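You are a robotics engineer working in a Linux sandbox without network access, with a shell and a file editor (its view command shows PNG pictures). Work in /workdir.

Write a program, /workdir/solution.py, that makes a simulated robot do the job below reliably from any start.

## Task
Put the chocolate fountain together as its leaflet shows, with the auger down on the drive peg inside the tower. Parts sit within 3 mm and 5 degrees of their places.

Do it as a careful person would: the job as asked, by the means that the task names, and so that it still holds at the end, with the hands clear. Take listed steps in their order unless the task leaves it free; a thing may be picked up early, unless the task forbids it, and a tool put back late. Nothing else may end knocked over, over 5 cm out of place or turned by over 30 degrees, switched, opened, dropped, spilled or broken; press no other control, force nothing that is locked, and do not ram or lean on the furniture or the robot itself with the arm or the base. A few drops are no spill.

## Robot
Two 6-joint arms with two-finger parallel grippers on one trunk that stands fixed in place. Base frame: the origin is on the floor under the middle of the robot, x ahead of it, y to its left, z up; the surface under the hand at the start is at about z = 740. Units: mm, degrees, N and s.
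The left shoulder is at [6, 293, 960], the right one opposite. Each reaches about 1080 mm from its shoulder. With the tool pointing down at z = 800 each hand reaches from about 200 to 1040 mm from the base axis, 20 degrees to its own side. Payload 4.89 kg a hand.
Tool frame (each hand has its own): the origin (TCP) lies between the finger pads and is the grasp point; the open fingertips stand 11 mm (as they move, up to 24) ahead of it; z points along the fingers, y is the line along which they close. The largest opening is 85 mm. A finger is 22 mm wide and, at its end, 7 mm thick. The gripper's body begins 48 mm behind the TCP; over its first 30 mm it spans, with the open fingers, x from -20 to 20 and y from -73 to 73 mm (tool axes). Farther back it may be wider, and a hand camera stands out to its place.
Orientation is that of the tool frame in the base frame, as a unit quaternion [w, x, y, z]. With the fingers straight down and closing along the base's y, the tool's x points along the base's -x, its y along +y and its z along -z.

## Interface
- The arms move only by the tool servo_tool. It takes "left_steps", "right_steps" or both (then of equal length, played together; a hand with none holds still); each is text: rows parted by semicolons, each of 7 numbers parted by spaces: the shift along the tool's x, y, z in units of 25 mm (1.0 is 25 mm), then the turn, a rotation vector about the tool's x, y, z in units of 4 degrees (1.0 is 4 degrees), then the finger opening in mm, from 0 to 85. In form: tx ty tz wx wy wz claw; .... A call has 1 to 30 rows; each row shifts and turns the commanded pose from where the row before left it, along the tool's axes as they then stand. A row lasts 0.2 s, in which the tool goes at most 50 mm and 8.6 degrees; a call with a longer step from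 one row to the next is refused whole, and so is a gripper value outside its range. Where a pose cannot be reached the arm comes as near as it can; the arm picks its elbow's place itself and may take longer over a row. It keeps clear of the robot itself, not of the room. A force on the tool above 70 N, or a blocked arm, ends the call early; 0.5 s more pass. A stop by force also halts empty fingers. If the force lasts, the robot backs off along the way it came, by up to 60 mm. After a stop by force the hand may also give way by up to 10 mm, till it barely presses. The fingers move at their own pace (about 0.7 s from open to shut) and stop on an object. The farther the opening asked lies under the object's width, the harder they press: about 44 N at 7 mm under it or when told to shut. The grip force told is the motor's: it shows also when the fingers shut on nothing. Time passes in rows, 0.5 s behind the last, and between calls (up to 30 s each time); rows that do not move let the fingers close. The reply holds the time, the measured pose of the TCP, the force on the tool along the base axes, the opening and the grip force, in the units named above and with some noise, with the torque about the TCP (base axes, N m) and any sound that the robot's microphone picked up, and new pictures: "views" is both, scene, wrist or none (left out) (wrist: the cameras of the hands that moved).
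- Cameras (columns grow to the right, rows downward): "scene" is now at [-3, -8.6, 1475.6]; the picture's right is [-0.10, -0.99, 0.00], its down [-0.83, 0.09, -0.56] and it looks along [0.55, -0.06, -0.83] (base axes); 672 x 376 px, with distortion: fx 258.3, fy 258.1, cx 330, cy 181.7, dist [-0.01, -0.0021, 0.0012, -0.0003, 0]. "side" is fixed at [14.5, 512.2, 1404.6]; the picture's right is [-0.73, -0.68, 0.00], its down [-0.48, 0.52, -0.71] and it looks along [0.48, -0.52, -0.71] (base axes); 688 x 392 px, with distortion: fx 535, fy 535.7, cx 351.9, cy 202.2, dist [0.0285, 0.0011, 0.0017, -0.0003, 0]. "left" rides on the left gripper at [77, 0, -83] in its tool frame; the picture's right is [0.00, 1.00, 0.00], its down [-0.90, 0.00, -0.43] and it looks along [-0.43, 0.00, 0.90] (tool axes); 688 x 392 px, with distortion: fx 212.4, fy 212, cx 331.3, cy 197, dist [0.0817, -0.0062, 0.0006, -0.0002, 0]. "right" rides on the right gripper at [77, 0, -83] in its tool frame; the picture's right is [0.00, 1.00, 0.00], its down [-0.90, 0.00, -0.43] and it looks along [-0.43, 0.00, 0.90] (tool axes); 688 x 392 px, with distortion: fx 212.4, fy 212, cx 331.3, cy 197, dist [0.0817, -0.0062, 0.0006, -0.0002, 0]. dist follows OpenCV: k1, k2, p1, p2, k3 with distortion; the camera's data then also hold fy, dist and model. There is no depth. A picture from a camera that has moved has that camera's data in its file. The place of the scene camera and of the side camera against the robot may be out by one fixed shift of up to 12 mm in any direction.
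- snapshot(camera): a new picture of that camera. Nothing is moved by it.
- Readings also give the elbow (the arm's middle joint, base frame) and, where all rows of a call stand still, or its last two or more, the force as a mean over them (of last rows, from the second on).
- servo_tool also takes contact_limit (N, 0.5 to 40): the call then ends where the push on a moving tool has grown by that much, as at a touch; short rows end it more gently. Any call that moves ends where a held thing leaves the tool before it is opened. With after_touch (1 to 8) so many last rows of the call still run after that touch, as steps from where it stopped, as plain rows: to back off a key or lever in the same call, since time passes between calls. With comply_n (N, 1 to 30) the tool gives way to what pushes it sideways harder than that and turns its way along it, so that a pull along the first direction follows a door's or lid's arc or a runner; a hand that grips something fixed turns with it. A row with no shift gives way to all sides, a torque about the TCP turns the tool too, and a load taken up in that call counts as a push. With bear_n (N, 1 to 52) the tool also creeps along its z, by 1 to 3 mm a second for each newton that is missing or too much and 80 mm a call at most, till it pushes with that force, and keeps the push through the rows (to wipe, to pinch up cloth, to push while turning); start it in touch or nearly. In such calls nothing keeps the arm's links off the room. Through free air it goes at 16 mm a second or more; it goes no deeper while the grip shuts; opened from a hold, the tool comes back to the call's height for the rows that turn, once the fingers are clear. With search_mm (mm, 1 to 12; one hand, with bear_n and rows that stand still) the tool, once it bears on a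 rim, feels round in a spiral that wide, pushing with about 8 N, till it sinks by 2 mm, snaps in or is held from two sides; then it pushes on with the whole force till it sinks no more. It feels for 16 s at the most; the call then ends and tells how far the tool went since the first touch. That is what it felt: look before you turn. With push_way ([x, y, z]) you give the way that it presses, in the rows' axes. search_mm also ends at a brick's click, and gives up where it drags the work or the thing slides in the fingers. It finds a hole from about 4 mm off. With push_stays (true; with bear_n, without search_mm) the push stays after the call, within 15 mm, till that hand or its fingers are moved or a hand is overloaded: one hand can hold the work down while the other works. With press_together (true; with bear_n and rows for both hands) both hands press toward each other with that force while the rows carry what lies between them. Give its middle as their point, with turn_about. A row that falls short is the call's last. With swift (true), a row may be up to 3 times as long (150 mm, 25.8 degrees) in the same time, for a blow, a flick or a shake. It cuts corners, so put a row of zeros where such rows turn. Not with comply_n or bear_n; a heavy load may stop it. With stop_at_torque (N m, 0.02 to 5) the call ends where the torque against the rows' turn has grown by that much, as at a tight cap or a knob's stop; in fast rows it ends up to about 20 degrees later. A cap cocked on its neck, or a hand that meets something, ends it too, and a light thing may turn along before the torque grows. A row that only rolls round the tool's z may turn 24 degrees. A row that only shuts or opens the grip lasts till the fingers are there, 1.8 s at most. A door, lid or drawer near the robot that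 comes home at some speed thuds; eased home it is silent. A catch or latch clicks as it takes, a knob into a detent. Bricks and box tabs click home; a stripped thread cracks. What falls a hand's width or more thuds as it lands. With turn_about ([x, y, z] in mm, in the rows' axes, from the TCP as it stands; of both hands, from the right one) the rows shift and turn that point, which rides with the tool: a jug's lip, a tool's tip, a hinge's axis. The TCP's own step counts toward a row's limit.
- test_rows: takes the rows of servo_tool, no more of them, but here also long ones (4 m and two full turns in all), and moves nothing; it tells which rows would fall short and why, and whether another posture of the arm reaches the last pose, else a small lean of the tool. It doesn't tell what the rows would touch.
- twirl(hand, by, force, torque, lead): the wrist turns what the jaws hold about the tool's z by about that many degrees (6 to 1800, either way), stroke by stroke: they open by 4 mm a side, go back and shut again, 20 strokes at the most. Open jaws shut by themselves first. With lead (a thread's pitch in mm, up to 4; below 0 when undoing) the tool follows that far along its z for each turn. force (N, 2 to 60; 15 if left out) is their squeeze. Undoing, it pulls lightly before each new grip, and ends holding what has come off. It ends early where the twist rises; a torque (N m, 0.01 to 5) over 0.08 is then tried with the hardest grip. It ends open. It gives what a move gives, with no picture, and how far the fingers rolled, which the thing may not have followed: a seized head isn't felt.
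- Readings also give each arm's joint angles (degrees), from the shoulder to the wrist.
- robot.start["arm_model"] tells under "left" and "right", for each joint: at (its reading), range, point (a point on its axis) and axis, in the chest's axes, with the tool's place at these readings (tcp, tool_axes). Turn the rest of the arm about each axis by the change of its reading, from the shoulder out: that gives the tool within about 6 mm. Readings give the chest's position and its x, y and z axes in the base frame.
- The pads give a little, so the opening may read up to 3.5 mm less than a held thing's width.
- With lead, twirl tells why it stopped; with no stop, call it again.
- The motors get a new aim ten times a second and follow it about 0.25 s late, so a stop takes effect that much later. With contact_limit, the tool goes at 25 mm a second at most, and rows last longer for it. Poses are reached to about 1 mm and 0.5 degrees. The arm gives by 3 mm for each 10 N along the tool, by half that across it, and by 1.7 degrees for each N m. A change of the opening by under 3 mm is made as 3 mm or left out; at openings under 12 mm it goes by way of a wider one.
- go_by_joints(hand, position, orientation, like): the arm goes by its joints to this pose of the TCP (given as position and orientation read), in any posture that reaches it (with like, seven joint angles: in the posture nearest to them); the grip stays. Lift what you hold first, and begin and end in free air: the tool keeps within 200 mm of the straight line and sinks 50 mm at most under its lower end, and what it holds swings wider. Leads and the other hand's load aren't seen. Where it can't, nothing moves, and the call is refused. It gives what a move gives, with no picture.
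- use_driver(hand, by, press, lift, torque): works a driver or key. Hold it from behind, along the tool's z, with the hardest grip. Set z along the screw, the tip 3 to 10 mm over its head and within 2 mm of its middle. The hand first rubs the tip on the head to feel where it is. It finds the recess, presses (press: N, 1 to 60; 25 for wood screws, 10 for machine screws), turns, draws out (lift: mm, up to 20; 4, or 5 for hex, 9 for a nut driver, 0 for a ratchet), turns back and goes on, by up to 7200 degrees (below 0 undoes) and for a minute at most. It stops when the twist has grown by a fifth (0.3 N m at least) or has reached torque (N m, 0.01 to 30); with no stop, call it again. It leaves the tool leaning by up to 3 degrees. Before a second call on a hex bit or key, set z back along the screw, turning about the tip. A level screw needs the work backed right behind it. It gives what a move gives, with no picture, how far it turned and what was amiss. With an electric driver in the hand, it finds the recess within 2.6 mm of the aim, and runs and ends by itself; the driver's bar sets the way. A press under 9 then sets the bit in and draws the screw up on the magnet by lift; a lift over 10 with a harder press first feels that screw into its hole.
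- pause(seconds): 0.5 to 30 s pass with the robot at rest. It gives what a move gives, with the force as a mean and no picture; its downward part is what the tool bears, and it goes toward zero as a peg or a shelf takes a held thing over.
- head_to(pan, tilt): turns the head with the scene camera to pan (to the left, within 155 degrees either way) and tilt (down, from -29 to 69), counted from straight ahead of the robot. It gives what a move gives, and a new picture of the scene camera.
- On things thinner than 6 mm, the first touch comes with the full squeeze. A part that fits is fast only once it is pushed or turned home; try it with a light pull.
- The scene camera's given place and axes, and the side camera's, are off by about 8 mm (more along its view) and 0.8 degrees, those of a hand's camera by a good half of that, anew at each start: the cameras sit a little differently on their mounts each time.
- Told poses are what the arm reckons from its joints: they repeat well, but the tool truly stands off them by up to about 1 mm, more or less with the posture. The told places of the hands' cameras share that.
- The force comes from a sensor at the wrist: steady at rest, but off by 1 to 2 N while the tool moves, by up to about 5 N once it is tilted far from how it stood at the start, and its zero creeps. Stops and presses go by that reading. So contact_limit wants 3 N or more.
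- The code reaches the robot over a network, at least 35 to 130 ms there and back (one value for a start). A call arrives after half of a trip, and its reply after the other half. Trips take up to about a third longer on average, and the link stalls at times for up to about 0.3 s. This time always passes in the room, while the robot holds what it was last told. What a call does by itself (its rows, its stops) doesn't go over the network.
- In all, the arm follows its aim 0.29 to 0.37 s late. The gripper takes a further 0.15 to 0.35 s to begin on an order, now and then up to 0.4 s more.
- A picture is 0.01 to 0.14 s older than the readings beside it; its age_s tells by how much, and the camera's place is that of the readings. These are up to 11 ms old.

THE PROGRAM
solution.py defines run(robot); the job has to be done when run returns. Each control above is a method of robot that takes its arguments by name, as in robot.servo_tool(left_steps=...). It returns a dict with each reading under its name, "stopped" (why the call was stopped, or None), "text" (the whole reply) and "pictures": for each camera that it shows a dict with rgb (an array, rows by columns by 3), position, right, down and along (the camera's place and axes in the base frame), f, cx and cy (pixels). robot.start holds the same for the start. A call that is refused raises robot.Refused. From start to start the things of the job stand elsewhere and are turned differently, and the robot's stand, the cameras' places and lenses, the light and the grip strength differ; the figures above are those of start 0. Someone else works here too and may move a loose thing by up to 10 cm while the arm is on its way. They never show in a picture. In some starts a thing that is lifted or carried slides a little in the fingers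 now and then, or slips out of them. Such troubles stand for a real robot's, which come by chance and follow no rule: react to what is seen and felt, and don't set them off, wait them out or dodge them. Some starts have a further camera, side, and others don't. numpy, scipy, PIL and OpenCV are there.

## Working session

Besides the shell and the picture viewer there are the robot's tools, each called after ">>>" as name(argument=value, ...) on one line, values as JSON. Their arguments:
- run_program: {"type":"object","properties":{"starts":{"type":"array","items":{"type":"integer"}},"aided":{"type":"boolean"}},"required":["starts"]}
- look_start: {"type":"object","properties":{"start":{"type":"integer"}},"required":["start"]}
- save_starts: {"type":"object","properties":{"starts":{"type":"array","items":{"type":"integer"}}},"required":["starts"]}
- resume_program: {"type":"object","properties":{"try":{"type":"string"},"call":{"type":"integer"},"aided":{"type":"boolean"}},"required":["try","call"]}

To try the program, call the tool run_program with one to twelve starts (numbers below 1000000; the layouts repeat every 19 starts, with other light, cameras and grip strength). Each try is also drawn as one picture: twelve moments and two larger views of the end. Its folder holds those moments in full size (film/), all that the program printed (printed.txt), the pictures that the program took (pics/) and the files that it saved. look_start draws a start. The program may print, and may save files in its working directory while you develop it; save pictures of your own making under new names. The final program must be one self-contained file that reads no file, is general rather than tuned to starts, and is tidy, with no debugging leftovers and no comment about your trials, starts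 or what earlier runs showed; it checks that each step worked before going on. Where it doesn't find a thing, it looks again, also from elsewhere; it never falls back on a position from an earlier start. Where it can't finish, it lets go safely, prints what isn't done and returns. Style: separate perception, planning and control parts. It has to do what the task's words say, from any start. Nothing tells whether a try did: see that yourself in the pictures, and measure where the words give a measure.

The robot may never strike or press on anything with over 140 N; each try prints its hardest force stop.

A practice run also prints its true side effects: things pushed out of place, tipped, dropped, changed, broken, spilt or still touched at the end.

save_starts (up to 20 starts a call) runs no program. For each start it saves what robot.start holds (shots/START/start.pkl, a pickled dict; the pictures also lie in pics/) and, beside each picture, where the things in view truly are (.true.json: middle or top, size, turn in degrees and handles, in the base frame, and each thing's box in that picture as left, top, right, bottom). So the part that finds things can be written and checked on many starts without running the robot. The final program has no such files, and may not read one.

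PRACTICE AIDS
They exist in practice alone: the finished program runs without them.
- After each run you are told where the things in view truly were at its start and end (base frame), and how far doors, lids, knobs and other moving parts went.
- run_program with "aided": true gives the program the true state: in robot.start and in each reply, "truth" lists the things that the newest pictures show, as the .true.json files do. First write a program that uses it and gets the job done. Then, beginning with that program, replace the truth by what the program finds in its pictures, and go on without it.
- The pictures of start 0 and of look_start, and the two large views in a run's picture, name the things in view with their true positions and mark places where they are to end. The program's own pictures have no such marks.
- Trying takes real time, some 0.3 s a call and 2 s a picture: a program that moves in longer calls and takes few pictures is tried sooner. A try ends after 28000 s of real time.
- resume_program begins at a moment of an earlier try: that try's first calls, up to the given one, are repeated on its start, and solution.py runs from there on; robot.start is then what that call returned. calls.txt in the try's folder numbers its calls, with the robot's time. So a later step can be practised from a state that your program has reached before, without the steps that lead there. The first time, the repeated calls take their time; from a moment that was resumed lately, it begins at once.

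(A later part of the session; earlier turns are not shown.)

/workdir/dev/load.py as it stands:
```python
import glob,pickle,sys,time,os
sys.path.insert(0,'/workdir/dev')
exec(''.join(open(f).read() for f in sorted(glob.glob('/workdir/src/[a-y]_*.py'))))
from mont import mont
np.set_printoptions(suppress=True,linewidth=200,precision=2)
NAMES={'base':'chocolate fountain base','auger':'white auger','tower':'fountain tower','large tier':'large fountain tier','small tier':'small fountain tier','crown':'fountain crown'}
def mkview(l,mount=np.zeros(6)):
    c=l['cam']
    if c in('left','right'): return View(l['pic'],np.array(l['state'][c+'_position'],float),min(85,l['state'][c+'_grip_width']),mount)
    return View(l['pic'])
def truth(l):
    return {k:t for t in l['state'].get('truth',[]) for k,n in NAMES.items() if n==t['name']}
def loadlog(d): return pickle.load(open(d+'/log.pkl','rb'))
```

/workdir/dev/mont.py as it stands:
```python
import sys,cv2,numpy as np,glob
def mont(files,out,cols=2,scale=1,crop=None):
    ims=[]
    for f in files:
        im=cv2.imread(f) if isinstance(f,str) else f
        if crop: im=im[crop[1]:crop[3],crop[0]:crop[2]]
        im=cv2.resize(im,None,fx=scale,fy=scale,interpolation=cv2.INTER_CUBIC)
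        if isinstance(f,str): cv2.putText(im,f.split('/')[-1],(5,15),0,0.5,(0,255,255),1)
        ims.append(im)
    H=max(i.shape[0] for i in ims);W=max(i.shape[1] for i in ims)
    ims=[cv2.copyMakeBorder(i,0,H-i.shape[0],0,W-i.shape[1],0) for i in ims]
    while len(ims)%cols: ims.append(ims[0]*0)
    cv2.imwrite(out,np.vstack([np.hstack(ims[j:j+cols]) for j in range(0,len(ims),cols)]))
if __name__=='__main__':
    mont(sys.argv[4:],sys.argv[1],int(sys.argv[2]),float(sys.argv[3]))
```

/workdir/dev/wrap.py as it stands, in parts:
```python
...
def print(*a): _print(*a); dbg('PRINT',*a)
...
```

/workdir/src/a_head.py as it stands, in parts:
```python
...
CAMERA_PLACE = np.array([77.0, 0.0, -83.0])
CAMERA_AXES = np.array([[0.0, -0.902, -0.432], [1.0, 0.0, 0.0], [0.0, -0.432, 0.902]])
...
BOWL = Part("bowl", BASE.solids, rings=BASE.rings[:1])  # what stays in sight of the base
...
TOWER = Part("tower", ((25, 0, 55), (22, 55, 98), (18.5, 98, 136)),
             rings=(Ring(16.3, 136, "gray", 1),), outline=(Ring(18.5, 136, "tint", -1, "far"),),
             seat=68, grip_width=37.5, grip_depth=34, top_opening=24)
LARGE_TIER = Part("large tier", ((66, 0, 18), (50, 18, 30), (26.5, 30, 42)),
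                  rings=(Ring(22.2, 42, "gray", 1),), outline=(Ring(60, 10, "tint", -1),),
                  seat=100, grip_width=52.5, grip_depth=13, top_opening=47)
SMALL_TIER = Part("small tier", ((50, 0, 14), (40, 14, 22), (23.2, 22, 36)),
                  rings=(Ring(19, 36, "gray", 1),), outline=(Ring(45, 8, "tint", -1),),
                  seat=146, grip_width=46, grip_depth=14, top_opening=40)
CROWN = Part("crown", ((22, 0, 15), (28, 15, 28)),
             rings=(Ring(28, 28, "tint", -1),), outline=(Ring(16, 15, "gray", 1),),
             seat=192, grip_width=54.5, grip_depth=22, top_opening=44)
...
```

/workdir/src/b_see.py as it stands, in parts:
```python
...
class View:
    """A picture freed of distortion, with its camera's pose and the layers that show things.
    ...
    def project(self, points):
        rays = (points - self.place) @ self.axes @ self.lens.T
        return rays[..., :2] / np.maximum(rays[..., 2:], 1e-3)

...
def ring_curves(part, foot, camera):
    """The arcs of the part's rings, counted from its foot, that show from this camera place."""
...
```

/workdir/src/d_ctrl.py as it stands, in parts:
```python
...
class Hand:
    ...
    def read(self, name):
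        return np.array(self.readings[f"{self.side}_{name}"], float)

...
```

```bash
cd /workdir; cut -c1-330 runs/009_start0/dbg.txt | grep -v 'sweep/\|calibrate/' | sed 's/survey\///; s/fit\///' | head -150; echo; tail -30 runs/009_start1/dbg.txt | head -14 | cut -c1-200
```

```text
    find_standing (base) -> (0.66,[474.  21. 740.])
    table_edges ([474.  21. 740.]) -> (284.00,-574.00)
1 t 2.1 park/go_to_first/follow r  [519.5, -329.3, 1080.1] w 85.2 F [0.5, -0.3, -0.4]    
2 t 5.5 park/go_to_first/follow l  [519.4, 461.2, 1080.4] w 85.2 F [0.0, 0.0, 0.1]    
    find_standing (base) -> (0.69,[471.  12. 740.])
    find_standing (base) -> (0.72,[471.  12. 740.])
    calibrate_mount ([471.  12. 740.]) -> ([467.91  12.55 739.21],0.99,[-2.06 -0.18 -4.78 -0.15  0.22 -0.09])
25 t 38.8 park/go_to_first/follow l  [519.2, 453.8, 1078.1] w 85.2 F [0.4, -0.2, -0.2]    
    find_standing (base) -> (0.75,[467.91  12.55 739.21])
    calibrate_mount ([467.91  12.55 739.21]) -> ([467.61  13.   739.59],0.99,[-0.48  1.66  0.78 -0.12 -0.12 -0.  ])
48 t 70.8 park/go_to_first/follow r  [520.7, -336.8, 1080.1] w 85.2 F [-0.1, 0.6, -0.2]    
    measure_standing (bowl,[467.91  12.55 739.21]) -> ([467.95  12.59 739.49],0.74)
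    table_edges ([467.91  12.55 739.21]) -> (287.91,-572.45)
    find_standing (large tier) -> (0.92,[371.91 240.55 739.21])
    find_standing (small tier) -> (0.89,[ 403.91 -201.45  739.21])
    find_standing (tower) -> (0.70,[ 639.91 -243.45  739.21])
    find_standing (crown) -> (0.86,[635.91 -59.45 739.21])
    find_standing (auger) -> (0.81,[475.91 172.55 739.21])
49 t 82.5 take/look_down/go_to_first/follow l  [553.1, 173.3, 927.2] w 44.0 F [0.1, 0.7, 0.2]    
50 t None take/look_down/view/shoot l {'camera': 'left'} None w None F None  #26  
    measure_standing (auger,[475.91 172.55 739.21]) -> ([481.64 171.01 737.9 ],0.98)
51 t 84.4 take/go/follow l  [481.2, 170.8, 926.8] w 44.0 F [0.6, 0.4, -0.1]    
52 t None take/view/shoot l {'camera': 'left'} None w None F None  #27  
    measure_standing (auger,[481.64 171.01 737.9 ]) -> ([481.63 171.1  739.78],0.94)
53 t 87.5 take/feel l {'contact_limit': 5.0} [481.4, 170.9, 879.9] w 44.0 F [0.1, 0.6, 0.8] [-0.08, 0.01, 0.01]   
54 t 88.6 take/settle l  [481.1, 170.5, 876.4] w 44.0 F [0.3, 0.3, 0.2]    
55 t 89.7 take/settle l  [482.4, 171.6, 877.5] w 44.0 F [0.0, 0.0, 0.0]    
56 t 90.8 take/settle l  [481.2, 170.6, 876.5] w 44.0 F [-0.2, 0.4, 0.4]    
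57 t 92.7 take/clasp/grip l  [481.2, 170.6, 876.6] w 13.6 F [-0.2, 0.0, 0.0]    
58 t 97.3 bring_over/go/follow l  [468.3, 12.5, 1001.9] w 13.6 F [0.1, 0.7, 0.0]    
59 t None bring_over/view/shoot l {'camera': 'left'} None w None F None  #28  
    measure_standing (bowl,[467.91  12.55 739.21]) -> ([468.07  12.41 740.17],1.00)
60 t 98.7 bring_over/settle l  [468.3, 12.6, 1002.0] w 13.6 F [0.3, 0.4, -0.1]    
61 t 99.8 bring_over/settle l  [468.3, 12.6, 1002.0] w 13.6 F [0.2, 0.7, -0.2]    
62 t 100.9 bring_over/settle l  [467.2, 12.6, 1002.2] w 13.6 F [0.5, 0.4, 0.1]    
63 t 103.8 lower/feel l {'contact_limit': 5.0} [467.6, 12.1, 959.8] w 13.6 F [0.2, 0.1, 1.2] [0.02, 0.05, 0.0]  stopped in row 11 (left hand): the force on the tool changed 
64 t 106.9 twist_home l {'bear_n': 5, 'stop_at_torque': 0.1} [468.3, 12.7, 947.2] w 13.6 F [0.4, 0.4, 0.3] [-0.05, 0.0, -0.04]  stopped in row 13 (left hand): the torque grew by the amount ['stopped in row 13 (left hand): the torque grew by the amount asked; the commanded pose is now the measured one']
65 t 108.0 twist_home/feel l {'contact_limit': 5.0} [468.4, 12.7, 947.2] w 13.6 F [0.1, 0.3, 0.8] [-0.04, -0.02, -0.04]  stopped in row 2 (left hand): the force on the tool changed  
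66 t 109.9 let_go/grip l  [468.3, 12.7, 947.2] w 36.4 F [-0.1, 0.3, 0.4]    
67 t 111.7 let_go/follow l  [468.1, 12.7, 996.1] w 36.4 F [0.2, 0.4, -0.5]    
68 t 113.6 feel_top/grip l  [468.1, 12.7, 996.1] w 0.0 F [-0.1, 0.3, -0.2]    
69 t 114.9 feel_top/feel l {'contact_limit': 4} [468.2, 12.6, 981.2] w 0.0 F [0.0, 0.2, 0.3] [-0.01, -0.01, 0.02]   
70 t 117.5 feel_top/feel l {'contact_limit': 4} [467.9, 12.9, 965.9] w 0.0 F [0.2, 0.8, 1.3] [-0.09, 0.01, 0.02]  stopped in row 10 (left hand): the force on the tool changed 
71 t 119.3 feel_top/follow l  [467.6, 11.9, 1016.2] w 0.0 F [0.0, 0.5, -0.2]    
PRINT auger excess 0.7704186468350827
72 t 122.8 park/go_to_first/follow l  [518.8, 453.6, 1078.7] w 0.0 F [0.2, 0.4, 0.1]    
73 t 125.9 take/look_down/go_to_first/follow r  [678.1, -309.2, 930.7] w 68.4 F [0.1, 0.2, 0.2]    
74 t None take/look_down/view/shoot r {'camera': 'right'} None w None F None  #29  
    find_standing (tower) -> (0.78,[ 638.41 -244.95  739.21])
    measure_standing (tower,[ 638.41 -244.95  739.21]) -> ([ 639.08 -245.71  739.4 ],1.00)
75 t 129.0 take/go/follow r  [638.7, -245.6, 930.4] w 68.4 F [0.2, 0.1, -0.1]    
76 t None take/view/shoot r {'camera': 'right'} None w None F None  #30  
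    measure_standing (tower,[ 639.08 -245.71  739.4 ]) -> ([ 639.07 -245.68  739.32],0.72)
77 t 132.5 take/feel r {'contact_limit': 5.0} [638.7, -245.3, 866.5] w 68.4 F [-0.3, 0.0, 0.6] [-0.01, -0.05, 0.05]   
78 t 133.6 take/settle r  [638.5, -245.5, 864.6] w 68.4 F [0.1, 0.3, 0.4]    
79 t 134.7 take/settle r  [638.6, -245.4, 864.7] w 68.4 F [0.3, 0.3, 0.8]    
80 t 135.8 take/settle r  [639.6, -245.5, 863.7] w 68.4 F [-0.2, 0.4, 0.5]    
81 t 137.8 take/clasp/grip r  [639.6, -245.2, 863.7] w 37.6 F [0.1, 0.7, 0.2]    
82 t 144.8 bring_over/go/follow r  [471.0, 7.3, 1120.0] w 37.6 F [0.5, 0.2, -1.3]    
83 t 146.3 bring_over/go/follow r  [467.8, 12.7, 1098.5] w 37.6 F [-0.3, 0.7, -1.3]    
84 t None bring_over/view/shoot r {'camera': 'right'} None w None F None  #31  
    measure_standing (bowl,[467.91  12.55 739.21]) -> ([468.23  11.82 741.65],1.00)
85 t 147.6 bring_over/settle r  [467.7, 13.2, 1097.8] w 37.6 F [-0.1, 0.8, -1.3]    
86 t 148.7 bring_over/settle r  [466.5, 13.2, 1097.6] w 37.6 F [0.4, 0.5, -1.4]    
87 t 149.8 bring_over/settle r  [468.5, 13.0, 1097.6] w 37.6 F [-0.2, 0.5, -1.5]    
88 t 156.6 lower/feel r {'contact_limit': 5.0} [468.5, 12.8, 947.1] w 37.6 F [1.0, 0.1, -1.3] [-0.02, 0.11, 0.03]   
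89 t 158.2 lower/feel r {'contact_limit': 5.0} [468.6, 13.3, 931.7] w 37.6 F [0.1, 0.7, 0.7] [-0.02, 0.01, 0.04]  stopped in row 4 (right hand): the force on the tool changed 
90 t 159.9 let_go/grip r  [468.6, 13.3, 931.7] w 60.0 F [0.4, -0.2, 0.2]    
91 t 161.7 let_go/follow r  [467.8, 12.7, 996.9] w 60.0 F [-0.1, -0.2, -0.5]    
92 t 163.6 feel_top/grip r  [467.8, 12.7, 996.9] w 24.0 F [-0.1, -0.2, -0.5]    
93 t 164.7 feel_top/settle r  [467.9, 12.7, 997.0] w 24.0 F [-0.2, -0.2, -0.7]    
94 t 165.8 feel_top/settle r  [468.1, 14.1, 996.8] w 24.0 F [0.0, 0.4, -0.2]    
95 t 166.9 feel_top/settle r  [467.6, 12.1, 996.5] w 24.0 F [-0.4, 0.6, 0.3]    
96 t 168.4 feel_top/feel r {'contact_limit': 4} [466.9, 13.1, 983.2] w 24.0 F [-0.4, 0.4, 0.8] [-0.06, -0.06, 0.03]   
97 t 171.2 feel_top/feel r {'contact_limit': 4} [467.3, 13.4, 968.2] w 24.0 F [-0.1, 0.3, 0.9] [-0.04, 0.0, 0.03]  stopped in row 11 (right hand): the force on the tool change 
98 t 172.9 feel_top/follow r  [467.8, 12.1, 1016.1] w 24.0 F [0.1, 0.4, -0.4]    
PRINT tower excess 0.9010189558324555
99 t 175.9 park/go_to_first/follow r  [519.3, -336.1, 1082.2] w 24.0 F [0.1, 0.5, 0.5]    
100 t 182.7 take/look_down/go_to_first/follow r  [448.8, 241.1, 835.4] w 83.2 F [-0.4, 0.0, 0.5]    
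101 t None take/look_down/view/shoot r {'camera': 'right'} None w None F None  #32  
    find_standing (large tier) -> (0.82,[371.91 243.55 739.21])
    measure_standing (large tier,[371.91 243.55 739.21]) -> ([371.9  242.68 737.89],1.00)
102 t 185.8 take/go/follow r  [371.2, 243.3, 835.4] w 83.2 F [0.2, 0.0, -0.1]    
103 t None take/view/shoot r {'camera': 'right'} None w None F None  #33  
    measure_standing (large tier,[371.9  242.68 737.89]) -> ([371.88 242.71 737.92],0.71)
104 t 188.5 take/feel r {'contact_limit': 5.0} [372.2, 243.1, 790.5] w 83.2 F [-0.4, 0.3, 0.3] [-0.03, -0.05, 0.05]   
105 t 189.6 take/settle r  [371.0, 243.2, 787.2] w 83.2 F [-0.3, 0.4, 0.0]    
106 t 190.7 take/settle r  [372.0, 242.6, 787.0] w 83.2 F [-0.3, 0.2, -0.1]    
107 t 191.8 take/settle r  [371.0, 244.1, 788.3] w 83.2 F [-0.7, 0.0, 0.4]    
108 t 193.9 take/clasp/grip r  [370.6, 243.6, 788.8] w 52.0 F [1.0, 0.1, 1.5]    
109 t 200.3 bring_over/go/follow r  [469.1, 13.3, 1026.1] w 51.6 F [0.1, 1.4, -1.0]    
110 t None bring_over/view/shoot r {'camera': 'right'} None w None F None  #34  
    measure_standing (bowl,[467.91  12.55 739.21]) -> ([468.12  12.32 739.22],0.68)
111 t 201.6 bring_over/settle r  [467.1, 13.5, 1026.4] w 51.6 F [0.2, 1.0, -1.0]    
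112 t 202.7 bring_over/settle r  [467.0, 13.7, 1025.9] w 51.6 F [-0.1, 0.8, -0.6]    
113 t 203.8 bring_over/settle r  [468.2, 12.5, 1026.1] w 51.6 F [-0.3, 0.1, -1.0]    
114 t 209.8 lower/feel r {'contact_limit': 5.0} [467.8, 12.9, 898.9] w 51.6 F [-0.6, 0.6, -0.5] [-0.03, -0.07, 0.04]   
115 t 211.5 let_go/grip r  [467.9, 12.8, 899.0] w 74.8 F [-0.7, 0.4, 0.6]    
116 t 213.6 let_go/follow r  [467.6, 13.2, 996.0] w 74.8 F [-0.2, 0.1, -0.3]    
117 t 215.3 feel_top/grip r  [467.6, 13.2, 996.0] w 46.8 F [-0.1, 0.2, -0.1]    
118 t 216.4 feel_top/settle r  [467.6, 13.3, 996.0] w 46.8 F [0.0, 0.6, -0.3]    
119 t 217.5 feel_top/settle r  [467.5, 13.3, 996.0] w 46.8 F [-0.1, 0.5, -0.5]    
120 t 218.7 feel_top/settle r  [467.6, 12.2, 996.0] w 46.8 F [0.0, 0.5, 0.2]    
121 t 222.6 feel_top/feel r {'contact_limit': 4} [467.9, 12.3, 918.9] w 46.8 F [-0.5, 0.5, 0.6] [-0.08, -0.06, 0.04]   
122 t 225.4 feel_top/feel r {'contact_limit': 4} [466.8, 13.1, 903.8] w 46.8 F [-0.5, 0.4, 1.2] [-0.03, -0.02, 0.04]  stopped in row 11 (right hand): the force on the tool change 
123 t 227.7 feel_top/follow r  [467.7, 12.9, 1016.8] w 46.8 F [-0.6, 0.4, 0.2]    
PRINT large tier excess 0.9768241479155222
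124 t 230.7 park/go_to_first/follow r  [519.5, -336.5, 1079.4] w 46.8 F [0.1, 0.5, -0.4]    
125 t 233.7 take/look_down/go_to_first/follow r  [480.1, -201.0, 830.5] w 76.0 F [-0.5, -0.1, 0.8]    
126 t None take/look_down/view/shoot r {'camera': 'right'} None w None F None  #35  
    find_standing (small tier) -> (0.85,[ 403.91 -201.45  739.21])
    measure_standing (small tier,[ 403.91 -201.45  739.21]) -> ([ 403.63 -201.56  739.69],1.00)
127 t 235.4 take/go/follow r  [403.0, -201.3, 831.2] w 76.0 F [0.3, 0.1, -0.2]    
128 t None take/view/shoot r {'camera': 'right'} None w None F None  #36  
    measure_standing (small tier,[ 403.63 -201.56  739.69]) -> ([ 403.55 -201.52  739.14],0.90)
129 t 238.2 take/feel r {'contact_limit': 5.0} [403.1, -201.1, 786.3] w 76.0 F [0.0, 0.1, 0.3] [-0.02, -0.01, 0.04]   
130 t 239.5 take/settle r  [402.9, -201.1, 782.9] w 76.0 F [-0.1, 0.2, 0.6]    
131 t 241.4 take/clasp/grip r  [403.0, -201.1, 783.4] w 46.4 F [-0.2, 0.3, 3.2]    
132 t 247.6 bring_over/go/follow r  [466.0, 13.8, 1019.1] w 46.0 F [0.0, -0.2, -0.8]    
133 t None bring_over/view/shoot r {'camera': 'right'} None w None F None  #37  
    measure_standing (bowl,[467.91  12.55 739.21]) -> ([468.01  12.49 739.25],0.97)
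134 t 248.9 bring_over/settle r  [468.1, 13.1, 1020.1] w 46.0 F [-0.8, 0.3, -0.9]    
135 t 250.0 bring_over/settle r  [467.8, 12.2, 1018.7] w 46.0 F [-0.8, 0.3, -0.4]    
136 t 251.1 bring_over/settle r  [467.0, 13.2, 1019.5] w 46.0 F [0.0, 0.1, -0.9]    
137 t 255.9 lower/feel r {'contact_limit': 5.0} [467.6, 13.5, 929.8] w 46.0 F [-0.2, 0.6, 0.0] [-0.05, -0.06, 0.05]  stopped in row 19 (right hand): the force on the tool change 
138 t 257.8 let_go/grip r  [467.6, 13.5, 929.8] w 68.0 F [-0.3, 0.3, 0.2]    
139 t 259.7 let_go/follow r  [466.7, 13.5, 996.8] w 68.0 F [0.1, 0.2, -0.3]    
140 t 261.4 feel_top/grip r  [466.7, 13.6, 996.7] w 40.0 F [-0.1, 0.2, -0.4]    
141 t 262.5 feel_top/settle r  [467.5, 13.4, 996.8] w 40.0 F [-0.4, 0.2, 0.3]    
142 t 263.6 feel_top/settle r  [468.5, 12.4, 996.6] w 40.0 F [-0.2, 0.2, -0.5]    
143 t 264.8 feel_top/settle r  [467.5, 12.9, 996.6] w 40.0 F [-0.2, 0.5, 0.0]    
144 t 267.1 feel_top/feel r {'contact_limit': 4} [467.1, 13.1, 959.7] w 40.0 F [-0.1, 0.5, 0.7] [-0.09, 0.0, 0.03]   
145 t 269.8 feel_top/feel r {'contact_limit': 4} [467.5, 13.3, 944.8] w 40.0 F [-0.3, 0.4, 1.3] [-0.08, -0.03, 0.05]  stopped in row 11 (right hand): the force on the tool change 
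146 t 271.7 feel_top/follow r  [467.2, 12.9, 1016.4] w 40.0 F [-0.1, 0.4, -0.1]    
PRINT small tier excess 0.9738741442489527
147 t 274.7 park/go_to_first/follow r  [518.5, -337.6, 1078.4] w 40.0 F [-0.6, 0.1, -0.6]    
148 t 278.9 take/look_down/go_to_first/follow r  [614.8, -134.3, 821.9] w 84.8 F [-0.5, 0.2, 0.2]    
149 t None take/look_down/view/shoot r {'camera': 'right'} None w None F None  #38  
    find_standing (crown) -> (0.84,[635.91 -60.95 739.21])
    measure_standing (crown,[635.91 -60.95 739.21]) -> ([635.64 -61.7  738.65],1.00)
150 t 286.0 take/go/follow r  [635.9, -61.1, 821.1] w 84.8 F [0.0, 0.5, -0.4]    
151 t None take/view/shoot r {'camera': 'right'} None w None F None  #39  
    measure_standing (crown,[635.64 -61.7  738.65]) -> ([635.64 -61.7  738.65],0.63)
PRINT crown: the crown is not where it was seen
152 t 288.1 withdraw/grip l  [518.9, 453.4, 1078.6] w 22.0 F [0.2, 0.7, 0.0]    
153 t 289.4 withdraw/park/go_to_first/follow l  [520.3, 452.2, 1079.5] w 22.0 F [0.0, 1.0, 0.2]    
154 t 290.7 withdraw/grip r  [636.0, -61.1, 821.3] w 84.8 F [0.0, 0.5, -0.1]    
155 t 293.6 withdraw/follow r  [636.3, -61.5, 1009.7] w 84.8 F [-0.4, -0.5, -0.1]    
156 t 296.4 withdraw/park/go_to_first/follow r  [519.5, -337.5, 1078.4] w 84.8 F [-0.1, 1.0, 0.1]    
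167 t 311.4 park/go_to_first/follow l  [522.5, 452.8, 1079.4] w 22.0 F [0.5, 0.6, -0.1]    

23 t None survey/calibrate/shoot l {'camera': 'left'} None w None F None  #14  
    find_standing (base) -> (0.68,[578. -59. 740.])
    calibrate_mount ([578. -59. 740.]) -> ([580.27 -56.27 739.65],0.99,[ 4.74 -0.21  5.8  -0.28  0.05 -0.42])
24 t 36.2 survey/park/go_to_first/follow l  [520.7, 383.4, 1079.6] w 85.1 F [-0.2, -0.4, 0.4]    
Traceback (most recent call last):
  File "solution.py", line 1177, in run
    try: _run(_Spy(robot))
         ~~~~^^^^^^^^^^^^^
  File "solution.py", line 1135, in run
    Job(robot).run()
    ~~~~~~~~~~~~~~^^
  File "solution.py", line 1120, in run
    self.survey(calibrating=True)
    ~~~~~~~~~~~^^^^^^^^^^^^^^^^^^
```

```bash
cd /workdir; tail -48 runs/009_start0/dbg.txt | grep measure; cat > /tmp/t9.py <<'EOF'
exec(open('/workdir/dev/load.py').read())
L=loadlog('/workdir/runs/009_start0')
print(L[30]['pic'].keys())
for i in (1,2,4,9,15,20,26,27,29,30,32,33,35,36,38,39):
    l=L[i]; h=l['cam']; v=View(l['pic']); print(i,h,v.place-v.axes@CAMERA_AXES.T@CAMERA_PLACE-l['state'][h+'_position'],l['pic'].get('age_s'))
ims=[]
for i,p,f in((30,TOWER,[639.08,-245.71,739.4]),(33,LARGE_TIER,[371.9,242.68,737.89]),(36,SMALL_TIER,[403.63,-201.56,739.69]),(39,CROWN,[635.64,-61.7,738.65]),(34,BOWL,[467.91,12.55,739.21]),(42,BOWL,[467.91,12.55,739.21])):
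    l=L[i]; v=mkview(l,np.array([-0.48,1.66,0.78,-0.12,-0.12,0]) if l['cam']=='right' else np.array([-2.06,-0.18,-4.78,-0.15,0.22,-0.09])); f=np.array(f)+[-.3,.45,.38]
    im=np.clip(v.layers['gray']*130*(0.6+0.4*v.layers['seen']),0,255).astype(np.uint8); im=cv2.cvtColor(im,8)
    for c in ring_curves(p,f,v.place):
        for q in v.project(f+c.points)[::2]: im[int(q[1]+.5),int(q[0]+.5)]=(0,255,0)
    ims.append(im[30:330,170:500])
mont(ims,'/tmp/a.png',3,1.8)
EOF
python /tmp/t9.py
```

```text
    measure_standing (bowl,[467.91  12.55 739.21]) -> ([470.11  11.89 737.53],0.57)
    measure_standing (bowl,[467.91  12.55 739.21]) -> ([470.11  11.89 737.54],0.57)
dict_keys(['position', 'right', 'down', 'along', 'f', 'cx', 'cy', 'fy', 'dist', 'model', 'age_s', 'rgb'])
1 right [ 1.35 -0.72 -0.28] 0.088
2 left [-0.78  0.39  0.4 ] 0.071
4 left [-0.73 -0.02  0.75] 0.101
9 left [-0.93  0.23  0.72] 0.088
15 right [ 1.82 -0.76  0.2 ] 0.081
20 right [ 1.52 -0.62 -0.22] 0.07
26 left [-0.8   0.13  0.61] 0.091
27 left [-0.85  0.13  0.71] 0.1
29 right [ 1.23 -0.31 -0.34] 0.094
30 right [ 1.71 -0.36 -0.03] 0.101
32 right [ 1.77 -0.63  0.26] 0.093
33 right [ 1.61 -0.44 -0.1 ] 0.086
35 right [ 1.39 -0.54  0.17] 0.073
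36 right [ 1.64 -0.35 -0.23] 0.07
38 right [ 1.6  -0.4  -0.34] 0.085
39 right [ 1.45 -0.82  0.01] 0.097
```

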